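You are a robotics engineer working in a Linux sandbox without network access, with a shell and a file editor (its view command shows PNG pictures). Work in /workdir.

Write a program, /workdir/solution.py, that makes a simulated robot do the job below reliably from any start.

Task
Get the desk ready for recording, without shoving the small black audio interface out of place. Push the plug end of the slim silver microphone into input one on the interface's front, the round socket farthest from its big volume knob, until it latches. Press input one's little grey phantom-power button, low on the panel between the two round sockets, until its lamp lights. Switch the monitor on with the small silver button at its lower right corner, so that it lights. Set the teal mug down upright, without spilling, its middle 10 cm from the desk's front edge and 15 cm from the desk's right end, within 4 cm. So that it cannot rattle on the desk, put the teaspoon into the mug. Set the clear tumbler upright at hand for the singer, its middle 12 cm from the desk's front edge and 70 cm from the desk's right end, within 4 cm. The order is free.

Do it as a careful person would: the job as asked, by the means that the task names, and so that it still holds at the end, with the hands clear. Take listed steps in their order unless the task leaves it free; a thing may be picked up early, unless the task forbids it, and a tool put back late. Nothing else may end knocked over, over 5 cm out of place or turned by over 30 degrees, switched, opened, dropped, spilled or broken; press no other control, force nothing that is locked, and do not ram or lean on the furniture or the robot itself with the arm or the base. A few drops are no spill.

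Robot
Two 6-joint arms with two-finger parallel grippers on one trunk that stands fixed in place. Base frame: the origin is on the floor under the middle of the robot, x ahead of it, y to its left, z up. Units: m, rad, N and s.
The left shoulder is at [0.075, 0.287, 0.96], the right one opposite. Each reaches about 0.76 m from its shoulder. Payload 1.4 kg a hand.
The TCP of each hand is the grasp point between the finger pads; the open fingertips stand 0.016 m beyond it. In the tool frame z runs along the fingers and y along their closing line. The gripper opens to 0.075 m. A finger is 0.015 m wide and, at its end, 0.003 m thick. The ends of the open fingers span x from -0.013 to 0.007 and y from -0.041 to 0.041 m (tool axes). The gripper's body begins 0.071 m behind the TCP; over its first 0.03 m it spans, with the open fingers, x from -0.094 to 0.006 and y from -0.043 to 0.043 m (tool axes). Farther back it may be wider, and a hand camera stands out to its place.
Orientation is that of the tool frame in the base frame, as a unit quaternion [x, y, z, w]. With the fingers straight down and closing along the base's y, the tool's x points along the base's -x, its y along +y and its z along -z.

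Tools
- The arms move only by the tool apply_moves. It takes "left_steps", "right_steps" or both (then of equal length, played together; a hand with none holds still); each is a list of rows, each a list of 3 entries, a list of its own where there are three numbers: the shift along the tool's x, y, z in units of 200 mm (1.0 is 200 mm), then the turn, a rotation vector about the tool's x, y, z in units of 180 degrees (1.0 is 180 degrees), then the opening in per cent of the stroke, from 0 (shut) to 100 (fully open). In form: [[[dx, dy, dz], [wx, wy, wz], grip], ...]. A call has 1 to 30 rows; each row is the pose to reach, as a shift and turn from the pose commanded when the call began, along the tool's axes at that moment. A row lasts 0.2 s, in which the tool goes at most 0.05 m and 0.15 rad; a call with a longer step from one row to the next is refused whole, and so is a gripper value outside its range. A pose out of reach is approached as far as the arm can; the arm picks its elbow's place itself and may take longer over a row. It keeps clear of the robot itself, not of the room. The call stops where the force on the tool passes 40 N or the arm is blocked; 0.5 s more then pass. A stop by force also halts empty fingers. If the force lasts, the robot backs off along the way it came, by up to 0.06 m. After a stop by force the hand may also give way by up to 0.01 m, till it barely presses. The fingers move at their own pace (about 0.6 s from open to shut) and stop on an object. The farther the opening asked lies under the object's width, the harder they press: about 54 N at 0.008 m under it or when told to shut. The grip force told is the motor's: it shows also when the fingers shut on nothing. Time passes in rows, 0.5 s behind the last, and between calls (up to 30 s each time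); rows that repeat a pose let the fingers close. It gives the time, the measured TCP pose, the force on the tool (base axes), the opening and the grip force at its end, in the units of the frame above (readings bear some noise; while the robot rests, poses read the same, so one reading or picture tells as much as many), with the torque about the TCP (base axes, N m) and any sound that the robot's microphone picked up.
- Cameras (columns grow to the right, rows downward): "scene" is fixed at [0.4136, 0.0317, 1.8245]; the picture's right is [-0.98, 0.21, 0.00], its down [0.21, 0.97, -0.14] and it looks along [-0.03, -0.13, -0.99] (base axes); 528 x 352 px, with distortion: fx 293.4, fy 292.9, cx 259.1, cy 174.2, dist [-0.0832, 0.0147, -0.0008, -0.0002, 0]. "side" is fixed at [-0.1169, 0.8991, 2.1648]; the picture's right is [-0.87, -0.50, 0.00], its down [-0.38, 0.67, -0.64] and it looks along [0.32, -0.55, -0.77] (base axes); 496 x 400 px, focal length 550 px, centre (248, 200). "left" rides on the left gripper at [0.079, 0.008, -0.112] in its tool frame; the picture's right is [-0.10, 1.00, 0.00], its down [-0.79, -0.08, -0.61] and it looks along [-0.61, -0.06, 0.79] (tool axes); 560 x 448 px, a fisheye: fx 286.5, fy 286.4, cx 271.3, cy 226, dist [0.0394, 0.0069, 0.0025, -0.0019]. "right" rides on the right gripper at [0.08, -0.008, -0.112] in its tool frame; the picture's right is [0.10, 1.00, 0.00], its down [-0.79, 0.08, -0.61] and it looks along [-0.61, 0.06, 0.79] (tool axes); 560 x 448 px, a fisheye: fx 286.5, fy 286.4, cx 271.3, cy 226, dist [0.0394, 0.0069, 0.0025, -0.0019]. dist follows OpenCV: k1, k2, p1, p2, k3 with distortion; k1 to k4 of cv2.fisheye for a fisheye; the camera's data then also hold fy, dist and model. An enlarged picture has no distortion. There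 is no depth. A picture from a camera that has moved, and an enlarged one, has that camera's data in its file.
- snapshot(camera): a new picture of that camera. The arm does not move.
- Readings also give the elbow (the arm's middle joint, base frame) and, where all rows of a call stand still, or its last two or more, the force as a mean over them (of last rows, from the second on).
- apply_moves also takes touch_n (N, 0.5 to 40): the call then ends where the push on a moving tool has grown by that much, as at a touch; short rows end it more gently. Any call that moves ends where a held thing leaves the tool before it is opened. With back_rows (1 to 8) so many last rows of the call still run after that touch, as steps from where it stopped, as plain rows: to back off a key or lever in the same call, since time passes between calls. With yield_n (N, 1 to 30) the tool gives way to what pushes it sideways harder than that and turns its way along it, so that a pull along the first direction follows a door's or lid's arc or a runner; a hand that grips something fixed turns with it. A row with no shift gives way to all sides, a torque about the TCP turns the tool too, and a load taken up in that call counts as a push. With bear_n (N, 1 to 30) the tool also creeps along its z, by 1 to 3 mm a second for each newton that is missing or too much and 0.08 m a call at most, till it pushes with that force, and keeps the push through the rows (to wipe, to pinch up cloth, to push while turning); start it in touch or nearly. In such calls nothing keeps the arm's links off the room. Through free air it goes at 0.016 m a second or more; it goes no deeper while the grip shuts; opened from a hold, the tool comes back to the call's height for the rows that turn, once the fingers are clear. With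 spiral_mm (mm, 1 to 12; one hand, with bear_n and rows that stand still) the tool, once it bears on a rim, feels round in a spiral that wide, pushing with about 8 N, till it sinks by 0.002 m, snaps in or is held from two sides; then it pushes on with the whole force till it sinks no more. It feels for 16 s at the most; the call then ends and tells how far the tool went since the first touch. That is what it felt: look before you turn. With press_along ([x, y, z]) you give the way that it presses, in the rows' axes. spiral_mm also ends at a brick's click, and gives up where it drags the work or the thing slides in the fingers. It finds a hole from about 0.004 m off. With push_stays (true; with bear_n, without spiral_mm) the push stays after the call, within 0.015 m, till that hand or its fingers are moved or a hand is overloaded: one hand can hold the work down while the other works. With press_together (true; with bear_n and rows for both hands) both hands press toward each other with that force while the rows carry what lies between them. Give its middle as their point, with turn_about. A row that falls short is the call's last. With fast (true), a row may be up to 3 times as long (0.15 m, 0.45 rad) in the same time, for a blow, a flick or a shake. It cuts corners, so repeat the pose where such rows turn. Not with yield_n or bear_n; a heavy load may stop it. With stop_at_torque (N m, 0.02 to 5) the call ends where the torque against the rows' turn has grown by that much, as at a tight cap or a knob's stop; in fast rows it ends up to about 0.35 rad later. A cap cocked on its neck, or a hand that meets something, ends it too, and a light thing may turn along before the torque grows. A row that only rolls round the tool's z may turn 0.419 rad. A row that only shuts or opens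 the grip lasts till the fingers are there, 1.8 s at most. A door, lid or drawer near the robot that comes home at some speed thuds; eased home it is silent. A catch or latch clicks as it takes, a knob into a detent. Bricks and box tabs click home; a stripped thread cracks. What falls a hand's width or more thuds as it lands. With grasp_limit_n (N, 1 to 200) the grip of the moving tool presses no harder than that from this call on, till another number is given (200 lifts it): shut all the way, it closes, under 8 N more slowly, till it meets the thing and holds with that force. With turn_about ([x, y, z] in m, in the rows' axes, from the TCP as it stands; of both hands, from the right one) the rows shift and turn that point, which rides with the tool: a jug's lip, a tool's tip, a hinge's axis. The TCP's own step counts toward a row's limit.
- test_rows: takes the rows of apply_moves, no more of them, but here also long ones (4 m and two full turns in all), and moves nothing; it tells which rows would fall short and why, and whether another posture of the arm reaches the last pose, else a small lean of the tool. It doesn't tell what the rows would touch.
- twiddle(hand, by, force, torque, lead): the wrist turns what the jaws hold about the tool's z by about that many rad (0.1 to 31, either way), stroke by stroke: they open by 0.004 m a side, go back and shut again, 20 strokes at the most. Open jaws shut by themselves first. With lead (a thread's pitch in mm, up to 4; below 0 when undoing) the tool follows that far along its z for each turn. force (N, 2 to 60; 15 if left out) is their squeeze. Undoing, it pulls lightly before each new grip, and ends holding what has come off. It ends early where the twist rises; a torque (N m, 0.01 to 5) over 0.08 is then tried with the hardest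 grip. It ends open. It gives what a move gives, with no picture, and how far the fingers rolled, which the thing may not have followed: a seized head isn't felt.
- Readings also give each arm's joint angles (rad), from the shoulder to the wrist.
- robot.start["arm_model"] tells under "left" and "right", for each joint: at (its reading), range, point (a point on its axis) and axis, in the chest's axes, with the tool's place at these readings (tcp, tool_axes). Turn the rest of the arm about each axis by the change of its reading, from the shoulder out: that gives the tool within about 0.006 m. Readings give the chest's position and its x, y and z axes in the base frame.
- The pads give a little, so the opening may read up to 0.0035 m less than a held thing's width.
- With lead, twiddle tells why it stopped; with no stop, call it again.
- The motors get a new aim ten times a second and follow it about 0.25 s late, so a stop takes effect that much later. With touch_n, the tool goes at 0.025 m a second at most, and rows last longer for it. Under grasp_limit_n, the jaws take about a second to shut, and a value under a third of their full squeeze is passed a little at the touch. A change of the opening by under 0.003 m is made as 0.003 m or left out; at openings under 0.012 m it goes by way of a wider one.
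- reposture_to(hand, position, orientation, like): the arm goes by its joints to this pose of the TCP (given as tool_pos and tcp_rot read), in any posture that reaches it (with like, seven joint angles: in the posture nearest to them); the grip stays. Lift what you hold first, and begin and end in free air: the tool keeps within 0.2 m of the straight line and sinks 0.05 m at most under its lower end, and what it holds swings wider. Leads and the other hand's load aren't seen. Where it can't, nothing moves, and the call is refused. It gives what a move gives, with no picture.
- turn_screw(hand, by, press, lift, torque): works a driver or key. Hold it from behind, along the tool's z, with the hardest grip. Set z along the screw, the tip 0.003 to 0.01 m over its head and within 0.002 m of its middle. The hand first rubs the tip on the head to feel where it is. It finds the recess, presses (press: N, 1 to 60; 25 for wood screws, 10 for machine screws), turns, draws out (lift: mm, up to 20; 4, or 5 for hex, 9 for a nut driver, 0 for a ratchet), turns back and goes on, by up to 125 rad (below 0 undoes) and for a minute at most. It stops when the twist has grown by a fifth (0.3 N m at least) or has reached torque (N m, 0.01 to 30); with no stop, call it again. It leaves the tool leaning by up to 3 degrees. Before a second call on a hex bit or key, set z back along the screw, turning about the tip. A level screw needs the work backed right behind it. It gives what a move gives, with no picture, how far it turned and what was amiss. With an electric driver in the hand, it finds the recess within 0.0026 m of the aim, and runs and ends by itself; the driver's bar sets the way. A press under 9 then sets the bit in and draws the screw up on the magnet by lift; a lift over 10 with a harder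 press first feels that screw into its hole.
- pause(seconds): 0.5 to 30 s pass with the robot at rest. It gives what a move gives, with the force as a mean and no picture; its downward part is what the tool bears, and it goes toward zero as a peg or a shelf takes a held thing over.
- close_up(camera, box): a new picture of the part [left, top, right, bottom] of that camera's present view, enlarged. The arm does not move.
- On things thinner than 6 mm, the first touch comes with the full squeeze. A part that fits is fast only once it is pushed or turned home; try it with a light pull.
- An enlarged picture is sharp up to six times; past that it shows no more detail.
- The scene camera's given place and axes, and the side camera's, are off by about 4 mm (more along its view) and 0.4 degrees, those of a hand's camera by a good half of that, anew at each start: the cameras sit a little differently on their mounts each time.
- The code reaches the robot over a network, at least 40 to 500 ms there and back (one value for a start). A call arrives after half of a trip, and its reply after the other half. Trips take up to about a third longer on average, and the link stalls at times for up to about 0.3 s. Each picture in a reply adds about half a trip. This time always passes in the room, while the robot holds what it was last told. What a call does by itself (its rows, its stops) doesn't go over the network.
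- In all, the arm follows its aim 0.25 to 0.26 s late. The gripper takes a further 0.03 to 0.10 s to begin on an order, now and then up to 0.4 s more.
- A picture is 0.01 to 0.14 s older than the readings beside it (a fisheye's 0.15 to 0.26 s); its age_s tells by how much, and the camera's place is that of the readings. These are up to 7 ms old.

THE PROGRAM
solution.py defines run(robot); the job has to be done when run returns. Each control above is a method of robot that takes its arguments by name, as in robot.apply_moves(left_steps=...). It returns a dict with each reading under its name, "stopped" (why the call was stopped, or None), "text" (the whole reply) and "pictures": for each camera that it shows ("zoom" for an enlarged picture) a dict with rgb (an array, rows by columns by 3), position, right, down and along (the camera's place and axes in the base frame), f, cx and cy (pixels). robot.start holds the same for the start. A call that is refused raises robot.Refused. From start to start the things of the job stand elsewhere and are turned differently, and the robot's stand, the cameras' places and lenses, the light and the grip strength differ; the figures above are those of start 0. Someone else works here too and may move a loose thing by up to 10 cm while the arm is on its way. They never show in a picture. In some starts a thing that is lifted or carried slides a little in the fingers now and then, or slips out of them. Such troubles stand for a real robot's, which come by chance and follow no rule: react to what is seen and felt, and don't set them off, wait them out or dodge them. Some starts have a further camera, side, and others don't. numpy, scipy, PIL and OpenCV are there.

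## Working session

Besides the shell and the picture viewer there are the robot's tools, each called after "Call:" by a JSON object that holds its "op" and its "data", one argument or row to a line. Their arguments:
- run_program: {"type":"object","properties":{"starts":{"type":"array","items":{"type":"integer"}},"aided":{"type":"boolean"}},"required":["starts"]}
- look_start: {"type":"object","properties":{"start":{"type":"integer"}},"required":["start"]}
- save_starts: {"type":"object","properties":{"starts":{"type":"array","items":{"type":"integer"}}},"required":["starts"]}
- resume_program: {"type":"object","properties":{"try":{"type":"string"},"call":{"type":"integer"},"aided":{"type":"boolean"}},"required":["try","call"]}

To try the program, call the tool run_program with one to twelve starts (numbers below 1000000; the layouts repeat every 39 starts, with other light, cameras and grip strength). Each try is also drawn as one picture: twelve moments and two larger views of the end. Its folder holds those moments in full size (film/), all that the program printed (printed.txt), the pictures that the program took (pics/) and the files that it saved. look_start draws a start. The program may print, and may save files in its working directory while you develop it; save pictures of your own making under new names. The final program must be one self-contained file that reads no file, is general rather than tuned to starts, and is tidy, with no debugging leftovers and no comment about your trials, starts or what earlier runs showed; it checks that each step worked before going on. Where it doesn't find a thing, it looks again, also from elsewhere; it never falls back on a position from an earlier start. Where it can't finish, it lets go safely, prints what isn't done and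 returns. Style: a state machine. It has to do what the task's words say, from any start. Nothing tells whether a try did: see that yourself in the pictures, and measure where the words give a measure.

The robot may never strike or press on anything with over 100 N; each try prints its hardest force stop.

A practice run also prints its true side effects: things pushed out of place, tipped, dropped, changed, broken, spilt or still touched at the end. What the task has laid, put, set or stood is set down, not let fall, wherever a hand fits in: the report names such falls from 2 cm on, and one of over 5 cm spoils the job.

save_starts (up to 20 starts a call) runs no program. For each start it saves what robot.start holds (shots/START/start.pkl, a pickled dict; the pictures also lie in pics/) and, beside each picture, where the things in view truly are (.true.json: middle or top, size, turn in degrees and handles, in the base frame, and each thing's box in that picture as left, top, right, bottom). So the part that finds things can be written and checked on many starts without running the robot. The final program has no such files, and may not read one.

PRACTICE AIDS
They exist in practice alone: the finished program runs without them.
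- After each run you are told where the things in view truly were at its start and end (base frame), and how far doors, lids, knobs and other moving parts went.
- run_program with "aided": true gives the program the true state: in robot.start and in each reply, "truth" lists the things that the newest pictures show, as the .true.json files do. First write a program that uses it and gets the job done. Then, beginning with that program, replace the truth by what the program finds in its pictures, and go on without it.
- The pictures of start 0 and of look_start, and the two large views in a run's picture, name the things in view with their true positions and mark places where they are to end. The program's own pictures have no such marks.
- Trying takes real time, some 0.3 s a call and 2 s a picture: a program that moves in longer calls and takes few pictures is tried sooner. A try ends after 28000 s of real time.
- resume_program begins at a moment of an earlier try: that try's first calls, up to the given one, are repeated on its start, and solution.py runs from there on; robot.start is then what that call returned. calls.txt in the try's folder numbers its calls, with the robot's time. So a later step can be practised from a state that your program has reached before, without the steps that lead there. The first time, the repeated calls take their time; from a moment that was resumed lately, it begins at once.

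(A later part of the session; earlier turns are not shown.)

```bash
cd /workdir; cat tools/n.sh; W=170 tools/n.sh 062_start238 | sed -n 1,110p
```

```text
#!/bin/bash
# n.sh RUN [grep-pattern]
grep -v '^ *[~^]' /workdir/runs/$1/notes.txt | grep -v ' find \| cal \| survey scene' | cut -c1-${W:-170}
#0 t0 == prepare
#14 t20 == look
#18 t20 corner scene [ 0.266 -0.416  0.728]y1 err [11.4 4.3]
#23 t20 == choose
#23 t20 == put_spoon_in_mug
#34 t45 touch [-0.5 -1.5 2.3] [-13.7 -2.8 -6.1]
#38 t49 held teaspoon 0.505 [ 3.1 0.6 -0.1] [2. 0. 3.] 0.007
#39 t50   !  stopped in row 1 (right hand): the held thing left the tool; the commanded pose is now the measured one ['glide', 'travel', 'dip_spoon', 'put_spoon_in_mug']
#39 t50 SETBACK the right arm stopped early: stopped in row 1 (right hand): the held thing left the tool; the commanded pose is now the measured one
#39 t50 == recover
#39 t50 == look
#46 t60 realign [-7.7 -1.5 0. ]
#51 t60 == choose
#51 t60 == put_spoon_in_mug
#57 t74 SETBACK the right hand has run into something
#57 t74 == recover
#57 t74 == look
#61 t81 realign [-13.7  0.8  0. ]
#66 t81 == choose
#66 t81 == put_spoon_in_mug
#72 t95 SETBACK the right hand has run into something
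#72 t95 == recover
#72 t95 == look
#76 t103 realign [-16.  1.9  0. ]
#81 t103 == choose
#81 t103 == put_spoon_in_mug
#87 t117 SETBACK the right hand has run into something
#87 t117 == recover
#87 t117 == look
#91 t125 realign [-17.2  2.5  0. ]
#96 t125 == choose
#96 t125 == put_spoon_in_mug
#102 t139 SETBACK the right hand has run into something
#102 t139 == recover
#102 t139 == look
#106 t146 realign [-17.6  2.3  0. ]
#111 t146 == choose
#111 t146 == put_spoon_in_mug
#117 t160 SETBACK the right hand has run into something
#117 t160 == recover
#117 t160 == look
#121 t167 realign [-17.8  2.7  0. ]
#126 t167 == choose
#126 t167 == put_spoon_in_mug
#132 t181 SETBACK the right hand has run into something
#132 t181 == recover
#132 t181 == look
#136 t189 realign [-18.1  2.7  0. ]
#141 t189 == choose
#141 t189 == put_spoon_in_mug
#147 t204 SETBACK the right hand has run into something
#147 t204 == recover
#147 t204 == look
#151 t211 realign [-18.1  2.7  0. ]
#156 t211 == choose
#156 t211 == set_mug
#163 t226 pinch [-1.194 0.444 0.007] [ 9.8 -9.9 -3.5]
#165 t228 held mug 0.815 [ 1.063 0.802 -0.059] [-0. -2. -0.] 0.0056
#170 t239 held mug 0.815 [ 0.028 -0.026 -0.209] [-0. -0. -0.] 0.0055
#172 t243 down [-1.8 -0.8 -0. ]
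#174 t246 == look
#179 t256 realign [-14.  -2.4  0. ]
#184 t256 == choose
#184 t256 == switch_phantom_on
#184 t256 phantom 0 70 -14
#196 t277 touch [6.1 1.9 7.3]
#196 t277 bear 3 78.4
#197 t278 bear 12.4 78.8
#198 t281 hold [-2.3 8.3 -2.3] <box [0.55, -0.054, 0.763] y-85.0 t90>
#206 t297   line [ 1.7 -3.5 8.6]
#208 t300   line [ 0.1 -1.2 3.4]
#210 t303   line [ 0.1 2. -0.9]
#212 t307   line [ 0.139 0.035 -0.165]
#213 t307 gap [ 0.7 0.7 12.2]
#214 t310   ! click  ['stroke', 'press', 'press_phantom', 'switch_phantom_on']
#214 t310 press 3.2 [-0.  0.8 -2.3] <box [0.55, -0.054, 0.762] y-84.0 t90>
#215 t312 out [-2.8 -0.9 28.7]
#216 t312 pic  <box [0.55, -0.054, 0.762] y-84.0 t90>
#217 t314 == choose
#217 t314 == plug_in
#221 t322 mic [ 10.1 -11.2  4.3] [ 8. -1.8 -0.2]
#225 t331 grip [-2.2 -0.3 0.8] [ 8.2 -2. -0.3]
#228 t333 held microphone 0.882 [-0.524 -0.242 -0.562] [ 2. -1. -0.] 0.0185
#230 t337 plug [-31.2 13.3 32.5] [10. 0. 1.] 0.915 <box [0.55, -0.054, 0.762] y-85.0 t90>
#232 t340 plug [ 4.1 -0.3 23.6] [ 0. 1. -0.] 0.922 <box [0.55, -0.054, 0.762] y-84.0 t90>
#234 t343   line [1.2 0.1 1.7]
#235 t343 plug [0.4 1.3 3.7] [-1. 0. 1.] 0.948 <box [0.55, -0.054, 0.762] y-84.0 t90>
#237 t347   aim [-0.5 0. ] [-0.5 -1.4 -2.2]
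#239 t348 plug [ 0.8 -1.4 -2.6] [ 1. 0. -0.] 0.918 <box [0.55, -0.055, 0.762] y-84.0 t90>
#242 t354   aim [0. 0.2] [-0.38 -0.803 -1.282]
#244 t355 plug [-1.4 -0.2 -2.5] [ 0. -0. 0.] 0.943 <box [0.55, -0.055, 0.762] y-85.0 t90>
#247 t360   aim [-1. 0.] [ 0.6 -1.2 -2.4]
#249 t362 plug [-0.6 0.3 -8.5] [-0. -1. 0.] 0.906 <box [0.55, -0.055, 0.763] y-85.0 t90>
#250 t364   ! snap  ['glide', 'aim_joints', 'lean', 'push']
#250 t364 push 4
#254 t369 pic  <mic [0.409, 0.02, 0.753] y-85.0 t90> <box [0.55, -0.055, 0.762] y-85.0 t90>
#254 t369 == look
#264 t393 realign [-8.9 -8.  0. ]
#268 t393 == choose
#268 t393 == set_tumbler
#275 t406 pinch [ 0.1 -1.9 0.9] [ 4.3 -3.4 3.3]
#277 t408 held tumbler 0.65 [ 1.2 -1.2 1.9] [-1. -4. -0.] 0.0047
#282 t416 held tumbler 0.725 [-1.8 -0.7 0.7] [ 1. 1. -0.] 0.0047
#284 t420 down [-2.8 -1. -0. ]
#286 t423 == look
#290 t431 realign [ -5.6 -10.3  0. ]
#294 t431 == choose
#294 t431 == switch_monitor_on
#297 t439 bezel [461.3 551.4 163.3]
#299 t443 bezel [455.5 561.3 160.5]
```

```bash
cd /workdir; cat src/55_spoon.py src/50_carrying.py
```

```text
# ---------------------------------------------------------------- the teaspoon, pinched across its handle

SPOON_SLOPE = 66 * DEGREE


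def handle_grip(along, yaw, pitch, lean):
    """The tool's pose in the spoon's axes, with the fingers' ends on the desk astride the handle."""
    R = turn(EX * lean * DEGREE) @ tool_turn(yaw, pitch * DEGREE)
    tool = Pose(SPOON.spine(along) - R @ TIP, R)
    return tool.shifted(R[:, 2] * -(tool(hand_shape(PINCH_OPENING))[:, 2].min() + SPOON.level) / R[2, 2])


def can_pinch(desk, arm, spoon, tool):
    pose = spoon @ tool
    ends = pose([[x, y, TIP[2]] for x in (-0.005, 0.005) for y in (-0.016, 0.016)])
    return (desk.margin(ends) > 0.012 and desk.hand_room(pose, PINCH_OPENING, (SPOON,)) > 0.012
            and arm.reaches(pose, pose.shifted(0.035 * EZ), pose.shifted(0.07 * EZ)))


def dipping_grip(desk, arm, spoon):
    """A grip near the handle's end, with the bowl on the camera's side, so that it can be hung into the mug."""
    for pitch, along in product((-15, -8, 0, 6), (-0.038, -0.031)):
        tool = handle_grip(along, np.pi, pitch, 0)
        if can_pinch(desk, arm, spoon, tool):
            return tool
    return None


def dipped(mug, away, rise=0.0):
    """The spoon's pose with its bowl on the mug's bottom, or so far over it, and its handle sloping up and away.

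    Its way down is slanted, so that the bowl passes the rim in the middle.
    """
    R = turn(EZ * (away + np.pi)) @ turn(EY * SPOON_SLOPE)
    tip = mug.p + (0.16 * rise - 0.015) * heading(away) + (rise - MUG.depth) * EZ
    return Pose(tip - R @ SPOON.spine(0.07), R)


def plan_dipping(rig, desk):
    """An arm, its grip, the way the handle is to point and a pose from which the mug can be seen; or None."""
    arm, mug = rig.right, desk.place(MUG)
    tool = dipping_grip(desk, arm, desk.place(SPOON))
    for swing in np.radians([0, 15, -15, 30, -30, 45, -45, 60, -60]) if tool else ():
        away = arm.outward(mug.p) + swing
        hand = dipped(mug, away) @ tool
        column = [(dipped(mug, away, rise) @ tool).shifted(-spare * heading(away))
                  for rise in (0, 0.05, 0.11) for spare in (0, 0.008)]
        if arm.reaches(*column) and desk.hand_room(hand, PINCH_OPENING, (MUG, SPOON)) > 0.01:
            for side in (0.06, -0.06):
                lookout = Pose(mug.p + 0.09 * EZ + side * hand.R[:, 1], tool_turn(away, 12 * DEGREE))
                if arm.reaches(lookout):
                    return arm, tool, away, lookout
    return None


def plan_turning(rig, desk):
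    """An arm, a grip at the spoon's middle and a pose from which the spoon can be dipped; or None."""
    spoon = desk.place(SPOON)
    tilts = sorted(product((0, -12, 12, 24, 36), (0, -9, 9, -18, 18)), key=lambda tilt: abs(tilt[0]) + 2.5 * abs(tilt[1]))
    tools = [handle_grip(along, yaw, *tilt) for tilt, along, yaw in product(tilts, (-0.012, 0.004, -0.028), (0.0, np.pi))]
    grips = [(arm, tool) for arm in (rig.right, rig.left) for tool in tools if can_pinch(desk, arm, spoon, tool)]

    def awkwardness(spot):
        return (flat_distance(spot.p, spoon.p) + 0.03 * spoon.gap(spot)[1]
                + 0.1 * max(abs(wrap(bearing(-spot.R[:, 0]) - rig.right.outward(spot.p))) - 1.0, 0))

    def suitable(spot):
        """Still good for dipping when the spoon ends a little off it."""
        return (desk.margin(spot(SPOON.posts[:, :3])) > 0.025 and desk.room(SPOON, spot) > 0.035
                and all(dipping_grip(desk, rig.right, spot.nudged(np.r_[-0.008, 0, 0, 0, 0, a])) for a in (-0.15, 0.15)))

    spots = [desk.corner @ Pose([x, y, SPOON.level], turn(EZ * yaw)) for x in (0.06, 0.09, 0.12, 0.15)
             for y in np.arange(0.10, 0.56, 0.05) for yaw in np.radians(np.arange(0, 360, 20))]
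    spots = list(islice(filter(suitable, sorted(spots, key=awkwardness)), 30 if grips else 0))
    for (arm, tool), spot in product(grips, spots):
        if can_pinch(desk, arm, spot, tool):
            return arm, tool, spot
    return None


def pick_spoon(rig, desk, arm, tool):
    """Pinch the spoon and lift it a little. Gives the hand's pose at the pinch."""
    known = desk.places[SPOON]
    arm.opening = STROKE
    arm.travel((known @ tool).shifted(0.07 * EZ))
    seen = look_from_hand(rig, desk, arm, SPOON)
    arm.step_to((upright(seen, SPOON) @ tool).shifted((seen.p[2] - known.p[2] + 0.035) * EZ), speed=0.08)
    seen = look_at(rig, arm.side, SPOON, seen, 0.012)
    level, pinched = upright(seen, SPOON), SPOON.spine(tool(TIP)[0])
    hand = level.shifted(seen(pinched) - level(pinched)) @ tool
    arm.opening = PINCH_OPENING
    arm.step_to(hand.shifted(0.016 * EZ))
    arm.step_to(hand.shifted(0.008 * EZ))
    arm.touch_down(0.024)
    note("touch", (arm.pose.p - hand.p) @ level.R * 1e3, (seen.p - known.p) * 1e3)
    arm.lean(-0.5 * EZ, arm.pose(TIP))
    arm.grip(0.0, grasp_limit_n=45)
    hand, arm.pressing = arm.pose, False
    arm.glide(arm.aim.shifted(0.022 * EZ), speed=0.04, rest=1)
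    return hand


def turn_spoon(rig, desk, plan):
    arm, tool, spot = plan
    hand = pick_spoon(rig, desk, arm, tool)
    try:
        grip = look_in_hand(rig, arm, SPOON, tool.inverse())
        way = low_way(desk, arm, SPOON, tool.inverse(), desk.places[SPOON], spot)
        if way:
            arm.follow(way, speed=0.1, rest=1)
        else:
            arm.travel((spot @ tool).shifted(0.03 * EZ), grip(SPOON.posts[:, :3]), speed=0.12)
        hand, desk.places[SPOON] = spot @ tool, spot
    finally:
        if arm.holds:
            lay_down(arm, hand, 0.018)


def dip_spoon(rig, desk, plan):
    arm, tool, away, lookout = plan
    pinch, grip = pick_spoon(rig, desk, arm, tool), tool.inverse()
    try:
        grip = look_in_hand(rig, arm, SPOON, grip)
        arm.travel(lookout, grip(SPOON.posts[:, :3]), speed=0.15)
        mug = look_twice(arm, lambda: look_at(rig, arm.side, MUG, desk.places[MUG]))
        arm.travel(dipped(mug, away, 0.11) @ grip.inverse(), grip(SPOON.posts[:, :3]), speed=0.12)
        grip = look_in_hand(rig, arm, SPOON, grip)
        for rise, speed in ((0.095, 0.05), (0.06, 0.05), (0.02, 0.05), (0.0, 0.02)):
            arm.step_to(dipped(mug, away, rise) @ grip.inverse(), speed)
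        note("dip", (arm.pose.p - (dipped(mug, away) @ grip.inverse()).p) * 1e3, (mug.p - desk.places[MUG].p) * 1e3, tr("spoon"))
        if not MUG.wall_is_bare(rig.snapshot(arm.side), mug):
            raise Setback("the teaspoon has missed the mug")
    except Setback:
        if arm.holds:
            arm.travel(pinch.shifted(0.04 * EZ), grip(SPOON.posts[:, :3]), speed=0.12)
            lay_down(arm, pinch, 0.018)
        raise
    arm.grip(0.022)
    arm.glide(arm.aim.shifted(0.04 * EZ - 0.02 * arm.aim.R[:, 2]), speed=0.05)


def look_into_mug(rig, desk):
    """Whether the spoon stands in the mug; its place is noted or forgotten."""
    arm, mug = rig.right, desk.place(MUG)
    desk.places.pop(SPOON, None)
    for swing in (0.0, 0.8, -0.8):
        with suppress(Setback):
            look_down_on(arm, mug.p + 0.10 * EZ, swing)
            picture = rig.close_up(arm.side, mug.p, 0.085)
            away = MUG.spoon_lean(picture, MUG.find(picture, mug, 0.035, 1))
            note("in mug", away, tr("spoon"))
            if away is not None:
                desk.places[SPOON] = dipped(mug, away)
                return True
    return False


# ---------------------------------------------------------------- carrying

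PINCH_OPENING = 0.026


def look_in_hand(rig, arm, thing, grip):
    """Where a held thing sits in the tool's axes; grip is where it sat before."""
    if not arm.holds:
        raise Setback(f"{thing.name} is not in the hand")
    if thing is SPOON and arm.width < 0.003:
        return grip                               # it has rolled on edge, and shows no outline
    guess = arm.pose @ grip
    picture = rig.close_up(arm.side, guess(thing.posts[:, :3]), 0.012 + thing.posts[:, 3].max())
    pose, share = thing.held(picture, guess)
    note("held", thing, share, guess.inverse()(pose.p) * 1e3, np.degrees(turn_of(guess.R.T @ pose.R)).round(0), arm.width)
    if share < thing.least_held_share:
        raise Setback(f"{thing.name} has slipped in the hand")
    return arm.pose.inverse() @ pose


def low_way(desk, arm, thing, grip, start, end, without=()):
    """The lowest straight way for the hand that takes a held thing from one pose to another, or None."""
    count = int(max(start.gap(end)[0] / 0.02, start.gap(end)[1] / 0.1)) + 2
    for height in (0.015, 0.035, 0.06, 0.09, 0.12):
        poses = [start.toward(end, share).shifted(height * EZ) for share in np.linspace(0, 1, count)]
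        hands = [pose @ grip.inverse() for pose in poses]
        if all(desk.room(thing, pose, without) > 0.008 and desk.hand_room(hand, 0.02, (thing, *without)) > 0.008
               for pose, hand in zip(poses, hands)) and arm.reaches(*hands):
            return hands
    return None


def lay_down(arm, pose, opening):
    """Lower the hand onto a pose until it feels the desk, let the thing come to rest between the fingers, and rise."""
    arm.step_to(pose.shifted(0.012 * EZ))
    arm.touch_down(0.036)
    arm.relax()
    arm.grip(max(arm.width + 0.005, 0.012))
    arm.grip(opening)
    arm.glide(arm.aim.shifted(0.04 * EZ), speed=0.05)


def let_go(arm):
    """Lower whatever the hand still holds till it rests on something, and open."""
    with suppress(Setback):
        arm.glide(arm.aim.shifted(-0.012 * EZ), speed=0.03, rest=1)
        arm.touch_down(0.25, 0.005)
        arm.relax()
    arm.grip(arm.width + 0.02)
    arm.glide(arm.aim.shifted(0.04 * EZ), speed=0.05)


# ---------------------------------------------------------------- the mug and the tumbler, pinched by their walls

def off_handle(vessel, tool):
    """Whether a grip, given in the vessel's axes, keeps clear of its handle."""
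    return vessel is not MUG or abs(bearing(tool(TIP))) > 50 * DEGREE


def rim_grips(desk, arm, vessel):
    """Tool poses in the vessel's axes that pinch its wall, the handiest first."""
    pose = desk.place(vessel)
    natural, options = arm.outward(pose.p) - bearing(pose.R[:, 0]), []
    for swing in np.arange(-75, 76, 15):
        for pitch in (22, 10, 34, 0, 45):
            for side in (-1, 1):
                R = tool_turn(natural + swing * DEGREE, pitch * DEGREE)
                tool = Pose(side * vessel.wall * R[:, 1] - vessel.pinch * EZ - R @ TIP, R)
                room = desk.hand_room(pose @ tool, PINCH_OPENING, (vessel,))
                if room > 0.005 and all(off_handle(vessel, Pose(0 * EZ, turn(EZ * a)) @ tool) for a in (-0.3, 0.3)):
                    options.append((abs(swing) + 1.5 * abs(pitch - 22) + 3000 * max(0.025 - room, 0), tool))
    return [tool for _, tool in sorted(options, key=lambda option: option[0])]


def plan_move(rig, desk, vessel, spot):
    """An arm and a grip that take a vessel's middle to a spot, and the pose that it ends in; or None."""
    start = desk.place(vessel)
    riders = (SPOON,) if vessel is MUG and desk.spoon_in_mug() else ()
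    for arm in sorted(rig.arms.values(), key=lambda arm: flat_distance(arm.chain.base, spot)):
        for tool in rim_grips(desk, arm, vessel):
            if not arm.reaches(*((start @ tool).shifted(rise * EZ) for rise in (0, 0.04, 0.09))):
                continue
            for spin in (0.0, -0.4, 0.4, -0.8, 0.8):
                R = turn(EZ * spin) @ start.R
                end = Pose(spot - R @ vessel.middle, R)
                if (desk.room(vessel, end, riders) > 0.005 and arm.reaches(end @ tool, (end @ tool).shifted(0.05 * EZ))
                        and desk.hand_room(end @ tool, PINCH_OPENING, (vessel, *riders)) > 0.008):
                    way = low_way(desk, arm, vessel, tool.inverse(), start, end, riders)
                    if way:
                        return arm, tool, end, way
    return None


def pinch_vessel(rig, desk, arm, vessel, tool):
    """Close the fingers on its wall. Gives how far from its known place the hand has found it."""
    known = desk.places[vessel]
    arm.opening = STROKE
    arm.travel((known @ tool).shifted(0.09 * EZ))
    seen = look_from_hand(rig, desk, arm, vessel)
    if not off_handle(vessel, seen.inverse() @ Pose(seen.p, known.R) @ tool):
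        raise Setback(f"{vessel.name} has been turned")
    arm.opening = PINCH_OPENING
    arm.step_to(Pose(seen.p, known.R) @ tool.shifted(0.045 * EZ), speed=0.08)
    seen = Pose(look_at(rig, arm.side, vessel, seen, 0.012).p, known.R)
    arm.step_to(seen @ tool.shifted((vessel.pinch + 0.008) * EZ))
    arm.step_to(seen @ tool, speed=0.03)
    note("pinch", (seen @ tool).inverse()(arm.pose.p) * 1e3, (seen.p - known.p) * 1e3)
    if arm.pose.p[2] > (seen @ tool).p[2] + 0.008:
        raise Setback(f"the fingers do not get astride the wall of {vessel.name}")
    arm.poise()
    arm.grip(0.0, grasp_limit_n=45)
    return seen.p - known.p


def stand_vessel(arm, vessel, grip, start):
    """Set it down under the hand, as upright and as low as it stood at the start, and let go."""
    here = arm.pose @ grip
    down = Pose([*here.p[:2], start.p[2]], turn(EZ * (bearing(here.R[:, 0]) - bearing(start.R[:, 0]))) @ start.R)
    hand = down @ grip.inverse()
    arm.follow([hand.shifted(0.004 * EZ)], speed=0.025)
    arm.lean(np.zeros(3), down.p, hand.shifted(-0.003 * EZ), speed=0.02)
    note("down", (arm.pose.p - hand.p) * 1e3)
    arm.grip(PINCH_OPENING)
    arm.glide(arm.aim.shifted((vessel.pinch + 0.025) * EZ), speed=0.05)


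def move_vessel(rig, desk, vessel, plan):
    arm, tool, end, way = plan
    known = desk.places[vessel]
    offset = pinch_vessel(rig, desk, arm, vessel, tool)
    grip = tool.inverse()
    start = arm.pose @ grip
    try:
        grip = look_in_hand(rig, arm, vessel, grip)
        start = arm.pose @ grip
        # Most of the offset is the error of the camera and the arm, which holds at the other end too.
        shifts = np.linspace(offset, 0.75 * desk.offset + offset[2] * EZ, len(way))
        way = [hand.shifted(shift) for hand, shift in zip(way, shifts)]
        arm.lean(vessel.weight * EZ, start.p - 0.05 * EZ, speed=0.03)
        for _ in range(2):
            arm.step_to(way[0], speed=0.03)
        arm.follow(way, speed=0.07, spin=0.25, rest=1)
        desk.places[vessel] = end
        if vessel is MUG and desk.spoon_in_mug():
            desk.places[SPOON] = end @ known.inverse() @ desk.places[SPOON]
        grip = look_in_hand(rig, arm, vessel, grip)
    finally:
        arm.pressing = arm.holds
        if arm.holds:
            stand_vessel(arm, vessel, grip, start)


def plan_making_room(rig, desk, possible):
    """A vessel, and a plan to move it, after which possible(desk) would be true; or None."""
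    steps = sorted(product((0.0, 0.05, 0.1), (0.0, -0.05, 0.05, -0.1, 0.1)), key=lambda step: np.hypot(*step))
    for (ahead, aside), vessel in product(steps, GOALS):
        if vessel in desk.places:
            spot = desk.goal(vessel) + desk.corner.R @ [ahead, aside, 0]
            plan = desk.margin(spot) > 0.06 and plan_move(rig, desk, vessel, spot)
            if plan and possible(desk.imagined(vessel, plan[2])):
                return vessel, plan
    return None
```

```bash
cd /workdir; cat tools/c.py | head -30; python3 tools/c.py 062_start238 33 58 right 200
```

```text
import sys,pickle,numpy as np,re
# c.py run first last side
L=pickle.load(open(f'/workdir/runs/{sys.argv[1]}/log.pkl','rb')); side=sys.argv[4]
for i in range(int(sys.argv[2]),int(sys.argv[3])+1):
    n,k,r=L[i]
    if n in('close_up','snapshot'): continue
    if 'refused' in r: print(i,n,r['refused'][:200]); continue
    extra=' '.join(l for l in r['text'].split('\n') if not re.match(r'(time|left_|right_|chest|truth)',l))[:int(sys.argv[5]) if len(sys.argv)>5 else 0]
    print(i,r['by'][2:5],len(k.get(side+'_steps',[])),r[side+'_tool_pos'],r[side+'_wrist_force'],r[side+'_moment'],[r[side+'_joint angles'][j] for j in (0,1,3,4,5,6)],extra)
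33 ['glide', 'touch_down', 'pick_spoon'] 2 [0.3097, -0.3172, 0.742] [0.0, -0.4, 6.2] [-0.08, 0.11, 0.0] [-0.396, 0.529, 2.367, 0.33, 1.325, 1.21] right joints allow a turn about the tool's z of: [0.698, -3.491]
34 ['glide', 'touch_down', 'pick_spoon'] 2 [0.3098, -0.3171, 0.7418] [-2.6, -1.0, 10.2] [-0.1, 0.1, 0.0] [-0.4, 0.531, 2.367, 0.33, 1.319, 1.21] right joints allow a turn about the tool's z of: [0.698, -3.491]
35 ['glide', 'aim_joints', 'lean'] 3 [0.3096, -0.317, 0.7421] [-1.2, -0.3, 3.7] [-0.04, -0.04, 0.02] [-0.4, 0.531, 2.367, 0.332, 1.319, 1.21] right joints allow a turn about the tool's z of: [0.698, -3.491]
36 ['grip', 'pick_spoon', 'dip_spoon'] 2 [0.3067, -0.3159, 0.7419] [0.0, -1.6, 2.4] [-0.1, 0.06, 0.02] [-0.398, 0.531, 2.37, 0.337, 1.321, 1.211] right joints allow a turn about the tool's z of: [0.698, -3.491]
37 ['glide', 'pick_spoon', 'dip_spoon'] 4 [0.3063, -0.3148, 0.7588] [0.5, -0.5, -3.1] [0.03, -0.07, 0.02] [-0.393, 0.461, 2.37, 0.405, 1.323, 1.215] right joints allow a turn about the tool's z of: [0.698, -3.491]
39 ['glide', 'travel', 'dip_spoon'] 7 [0.3058, -0.3149, 0.7602] [0.1, -0.2, -0.1] [0.0, 0.03, 0.01] [-0.394, 0.456, 2.37, 0.412, 1.323, 1.215] right joints allow a turn about the tool's z of: [0.698, -3.491] stopped in row 1 (right hand): the held thing left the tool; the commanded pose is now the measured one
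40 ['glide', 'travel', 'park'] 0 [0.3058, -0.3149, 0.7603] [0.7, -0.2, 0.0] [-0.04, -0.04, 0.03] [-0.394, 0.456, 2.37, 0.412, 1.323, 1.215] left joints allow a turn about the tool's z of: [2.443, -1.745]
41 ['glide', 'travel', 'park'] 0 [0.3058, -0.3149, 0.7603] [-0.3, -0.5, -0.8] [0.0, -0.01, -0.01] [-0.394, 0.456, 2.37, 0.412, 1.323, 1.215] left joints allow a turn about the tool's z of: [2.443, -1.745]
42 ['park', 'clear_away', 'look'] 0 [0.3058, -0.3149, 0.7603] [-0.4, 0.2, -0.4] [-0.01, 0.0, 0.0] [-0.394, 0.456, 2.37, 0.412, 1.323, 1.215] 
43 ['glide', 'travel', 'park'] 7 [0.3057, -0.3143, 0.891] [-0.1, -0.6, -2.1] [0.0, -0.02, -0.02] [-0.393, 0.093, 2.168, 0.988, 1.323, 1.216] right joints allow a turn about the tool's z of: [0.698, -3.491]
44 ['glide', 'travel', 'park'] 14 [0.0041, -0.6199, 1.0013] [1.4, 4.5, -3.6] [-0.04, -0.02, -0.02] [-1.784, 0.368, 1.3, 1.466, 1.571, 0.309] right joints allow a turn about the tool's z of: [1.745, -2.443]
45 ['glide', 'travel', 'park'] 2 [0.0036, -0.6203, 1.0013] [2.0, 4.8, -3.0] [-0.04, 0.0, -0.06] [-1.785, 0.37, 1.299, 1.466, 1.571, 0.309] right joints allow a turn about the tool's z of: [1.745, -2.443]
46 ['park', 'clear_away', 'look'] 0 [0.0016, -0.6197, 1.0013] [2.7, 6.3, -3.2] [-0.05, 0.03, -0.06] [-1.792, 0.37, 1.299, 1.466, 1.569, 0.304] 
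52 ['glide', 'travel', 'pick_spoon'] 14 [0.3099, -0.3084, 0.8944] [4.6, -2.0, 1.0] [-0.03, 0.04, 0.07] [-0.309, 0.202, 2.025, 1.079, 1.367, 0.923] right joints allow a turn about the tool's z of: [1.047, -3.142]
53 ['glide', 'travel', 'pick_spoon'] 4 [0.3121, -0.3097, 0.8168] [-0.3, 0.1, 1.1] [-0.07, 0.03, 0.03] [-0.311, 0.361, 2.171, 0.756, 1.367, 0.923] right joints allow a turn about the tool's z of: [1.047, -3.142]
55 ['glide', 'step_to', 'pick_spoon'] 8 [0.3004, -0.3027, 0.745] [-0.9, -1.6, 6.5] [-0.17, 0.14, 0.04] [-0.297, 0.576, 2.253, 0.478, 1.361, 0.88] right joints allow a turn about the tool's z of: [1.047, -3.142]
57 ['glide', 'step_to', 'pick_spoon'] 3 [0.2985, -0.3043, 0.743] [-1.0, -5.0, 11.6] [-0.09, -0.04, -0.05] [-0.293, 0.618, 2.201, 0.545, 1.381, 0.871] right joints allow a turn about the tool's z of: [1.047, -3.142]
58 ['glide', 'travel', 'park'] 8 [0.3085, -0.3041, 0.8907] [-0.2, -0.4, -3.3] [0.01, -0.04, 0.02] [-0.281, 0.222, 2.016, 1.079, 1.379, 0.878] right joints allow a turn about the tool's z of: [1.047, -3.142]
```

```bash
cd /workdir; W=150 tools/n.sh 062_start245 | grep -v "realign\|== look\|== choose\|== recover" | sed -n 1,70p; cat src/45_survey.py
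```

```text
#0 t0 == prepare
#18 t20 corner scene [ 0.355 -0.43   0.728]y0 err [ 0.3 -10.2]
#22 t20 == put_spoon_in_mug
#33 t50 touch [ 6.1 -0.4 2.6] [ 4.7 17.6 -3.1]
#37 t54 held teaspoon 0.292 [-8.6 0.5 -0.8] [-7. -4. -1.] 0.005
#55 t78 == put_spoon_in_mug
#66 t101 touch [-4.  4.7 8.7] [ -3.3 15.6 -12.2]
#80 t126 dip [15.5 -1.5 18.6] [8.1 1.8 4.2] <spoon [0.481, -0.323, 0.8] y-172.0 t99>
#81 t126 wall 1
#82 t128 SETBACK the right arm stopped early: out of reach
#105 t136 survey side teaspoon None
#105 t136 == search
#108 t155 lean 0.23652163 [129. -24. 67.]
#108 t155 in mug None <spoon [0.418, -0.317, 0.8] y-27.0 t114>
#111 t159 lean 0.6467439 [168. -24. 57.]
#111 t159 in mug None <spoon [0.418, -0.317, 0.8] y-27.0 t114>
#114 t165 lean 0.36182514 [162. 24. 52.]
#114 t165 in mug None <spoon [0.418, -0.317, 0.8] y-27.0 t114>
#125 t178 survey right teaspoon None
#135 t200 survey left teaspoon None
#138 t214 == put_spoon_in_mug
#138 t214 SETBACK the teaspoon is not in sight
#155 t214 survey side teaspoon None
#155 t214 == search
#158 t233 lean 0.23128125 [123. -24. 72.]
#158 t233 in mug None <spoon [0.418, -0.317, 0.8] y-27.0 t114>
#161 t237 lean 0.6512395 [168. -24. 57.]
#161 t237 in mug None <spoon [0.418, -0.317, 0.8] y-27.0 t114>
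#164 t243 lean 0.32392192 [189. 24. 72.]
#164 t243 in mug None <spoon [0.418, -0.317, 0.8] y-27.0 t114>
#175 t255 survey right teaspoon None
#186 t277 survey left teaspoon None
#189 t293 == put_spoon_in_mug
#189 t293 SETBACK the teaspoon is not in sight
#206 t293 survey side teaspoon None
#206 t293 == search
#209 t311 lean 0.26983422 [120. -24. 72.]
#209 t311 in mug None <spoon [0.418, -0.317, 0.8] y-27.0 t114>
#212 t315 lean 0.64412284 [168. -24. 57.]
#212 t315 in mug None <spoon [0.418, -0.317, 0.8] y-27.0 t114>
#215 t321 lean 0.32523823 [ 78. -24. 72.]
#215 t321 in mug None <spoon [0.418, -0.317, 0.8] y-27.0 t114>
#226 t334 survey right teaspoon None
#238 t355 survey left teaspoon None
#241 t372 == put_spoon_in_mug
#241 t372 SETBACK the teaspoon is not in sight
#259 t372 survey side teaspoon None
#259 t372 == search
#262 t392 lean 0.29218903 [123. -24. 72.]
#262 t392 in mug None <spoon [0.418, -0.317, 0.8] y-27.0 t114>
#265 t396 lean 0.6219008 [168. -24. 57.]
#265 t396 in mug None <spoon [0.418, -0.317, 0.8] y-27.0 t114>
#268 t401 lean 0.3125 [102. -24. 52.]
#268 t401 in mug None <spoon [0.418, -0.317, 0.8] y-27.0 t114>
#279 t414 survey right teaspoon None
#290 t436 survey left teaspoon None
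#293 t451 == put_spoon_in_mug
#293 t451 SETBACK the teaspoon is not in sight
#309 t451 survey side teaspoon None
#309 t451 == search
#312 t467 lean 0.27844152 [147. -24. 52.]
#312 t467 in mug None <spoon [0.418, -0.317, 0.8] y-27.0 t114>
#315 t471 lean 0.6569098 [168. -24. 57.]
#315 t471 in mug None <spoon [0.418, -0.317, 0.8] y-27.0 t114>
#318 t477 lean 0.32268605 [ 69. -24. 72.]
#318 t477 in mug None <spoon [0.418, -0.317, 0.8] y-27.0 t114>
#329 t489 survey right teaspoon None
#341 t511 survey left teaspoon None
#344 t528 == put_spoon_in_mug
#344 t528 SETBACK the teaspoon is not in sight


# ---------------------------------------------------------------- looking at the desk

def upright(pose, thing):
    """The pose of a thing that rests on the desk, without its tilt and height errors."""
    return level_pose(*pose.p[:2], thing.level, bearing(pose.R[:, 0]))


def look_at(rig, camera, thing, pose, reach=0.035):
    """A resting thing's pose, from an enlarged picture of the place where it should be."""
    picture = rig.close_up(camera, pose(thing.posts[:, :3]), reach + thing.posts[:, 3].max())
    return thing.find(picture, pose, reach, slack=int(camera in rig.arms))


def look_twice(arm, look, elsewhere=None):
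    """What look() finds from where the hand is, or else from elsewhere: by default a little higher and aside."""
    with suppress(OutOfSight):
        return look()
    if elsewhere is None:
        here = arm.pose
        nearby = (here.shifted(rise * EZ + aside * here.R[:, 1]) for rise in (0.025, 0.01) for aside in (0.02, -0.02, 0))
        elsewhere = next((pose for pose in nearby if arm.reaches(pose, strictly=True)), here)
    arm.follow([elsewhere], speed=0.08, rest=2)
    return look()


def look_from_hand(rig, desk, arm, thing):
    """The pose of the thing that a hand has come to take. One that is not as it was seen needs a new plan."""
    known = desk.places[thing]
    seen = look_twice(arm, lambda: look_at(rig, arm.side, thing, known))
    if len(thing.yaws) > 1 and abs(wrap(bearing(seen.R[:, 0]) - bearing(known.R[:, 0]))) > 0.25:
        raise Setback(f"{thing.name} has been turned")
    desk.offset = np.r_[np.clip((seen.p - known.p)[:2], -0.02, 0.02), 0.0]
    return seen


def realign(rig, desk):
    """Draw all known places, and the scene camera with them, halfway to where a hand last found a thing."""
    shift, desk.offset = desk.offset / 2, np.zeros(3)
    if shift.any():
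        rig.scene_error = rig.scene_error + shift
        note("realign", rig.scene_error * 1e3)
        desk.corner = desk.corner.shifted(shift)
        desk.places = {thing: pose.shifted(shift) for thing, pose in desk.places.items()}


def calibrate(rig, arm):
    """Find where the hand's camera sits, by the open fingertips; against another background if need be."""
    for swing in (0.0, 0.25, -0.25, 0.5):
        arm.opening = STROKE
        arm.glide(arm.rest_pose.nudged(np.r_[0, 0, 0, 0, 0, -arm.sign * swing]), rest=3)
        picture = rig.close_up(arm.side, arm.pose([[0.005, -0.04, 0.013], [0.005, 0.04, 0.013]]), 0.016)
        offset = camera_offset(picture, arm.pose, arm.width)
        note("cal", arm.side, swing, offset)
        if offset is not None:
            arm.mount = arm.mount.shifted(offset)
            break
    arm.glide(arm.rest_pose)


class Overview:
    """What one camera sees of the desk. Its wide pictures are taken only when they are needed."""

    def __init__(self, rig, camera):
        self.rig, self.camera, self.taken = rig, camera, []

    @property
    def pictures(self):
        if not self.taken:
            middle, (depth, width) = WITHIN_REACH
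            for y in (-0.65 * width, 0.0, 0.65 * width):
                with suppress(Setback):
                    box = [[dx, y + dy, z] for dx in (-depth, depth) for dy in (-0.23, 0.23) for z in (0, 0.09)]
                    self.taken.append(self.rig.close_up(self.camera, middle(box)))
        return self.taken

    def candidates(self, thing, area, last_seen):
        if last_seen is not None:
            yield last_seen
        tried, slack = [], int(self.camera in self.rig.arms)
        trials = [trial for picture in self.pictures for trial in thing.roughly(picture, area, slack)]
        for _, pose in sorted(trials, key=lambda trial: -trial[0]):
            if all(flat_distance(pose.p, place) > 0.02 for place in tried):
                tried.append(pose.p)
                yield pose

    def seek(self, thing, area, last_seen):
        for pose in self.candidates(thing, area, last_seen):
            with suppress(Setback):
                return upright(look_at(self.rig, self.camera, thing, pose), thing)
        return None


class HandOverview(Overview):
    """What a raised hand sees. From so far its camera errs by centimetres, so it goes near what it finds."""

    def __init__(self, rig, arm):
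        super().__init__(rig, arm.side)
        self.arm, self.lookout = arm, Pose([0.30, arm.sign * 0.2, DESK_HEIGHT + 0.30], tool_turn(0, 30 * DEGREE))

    def seek(self, thing, area, last_seen):
        self.arm.opening = STROKE
        self.arm.travel(self.lookout)
        pose = super().seek(thing, area, last_seen)
        if pose is not None and thing is not INTERFACE:
            with suppress(Setback):
                look_down_on(self.arm, [*pose.p[:2], DESK_HEIGHT + 0.16])
                pose = upright(look_at(self.rig, self.camera, thing, pose, 0.06), thing)
        return pose


def look_down_on(arm, point, swing=0.0):
    """Take the open hand to a point, turned so that its camera shows what lies under it."""
    poses = (Pose(point, tool_turn(arm.outward(point) + swing, pitch * DEGREE)) for pitch in (15, 0, 30))
    lookout = next((pose for pose in poses if arm.reaches(pose)), None)
    if lookout is None:
        raise Setback(f"the {arm.side} hand cannot get over {np.round(point, 2)}")
    arm.opening = STROKE
    arm.travel(lookout)


def fixed_views(rig):
    return [Overview(rig, camera) for camera in ("scene", "side") if camera in rig.robot.start["pictures"]]


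def hand_views(rig):
    for arm in (rig.right, rig.left):
        yield HandOverview(rig, arm)
        arm.park()


def survey(desk, things, views):
    """Find these things anew, and once the desk's corner. Gives what no view shows, which is forgotten."""
    missing = {thing: desk.places.pop(thing, None) for thing in things}
    for view in views:
        for thing, last_seen in list(missing.items()):
            pose = view.seek(thing, desk.front_part(), last_seen)
            note("survey", view.camera, thing, pose)
            if pose is not None:
                desk.places[thing] = pose
                del missing[thing]
            if thing is INTERFACE and desk.corner is None and pose is not None:
                try:
                    desk.corner = desk_corner(view.pictures, pose([-0.15, 0, 0]))
                    note("corner", view.camera, desk.corner)
                except Setback:
                    missing[INTERFACE] = pose
        if not missing:
            break
    return list(missing)
```

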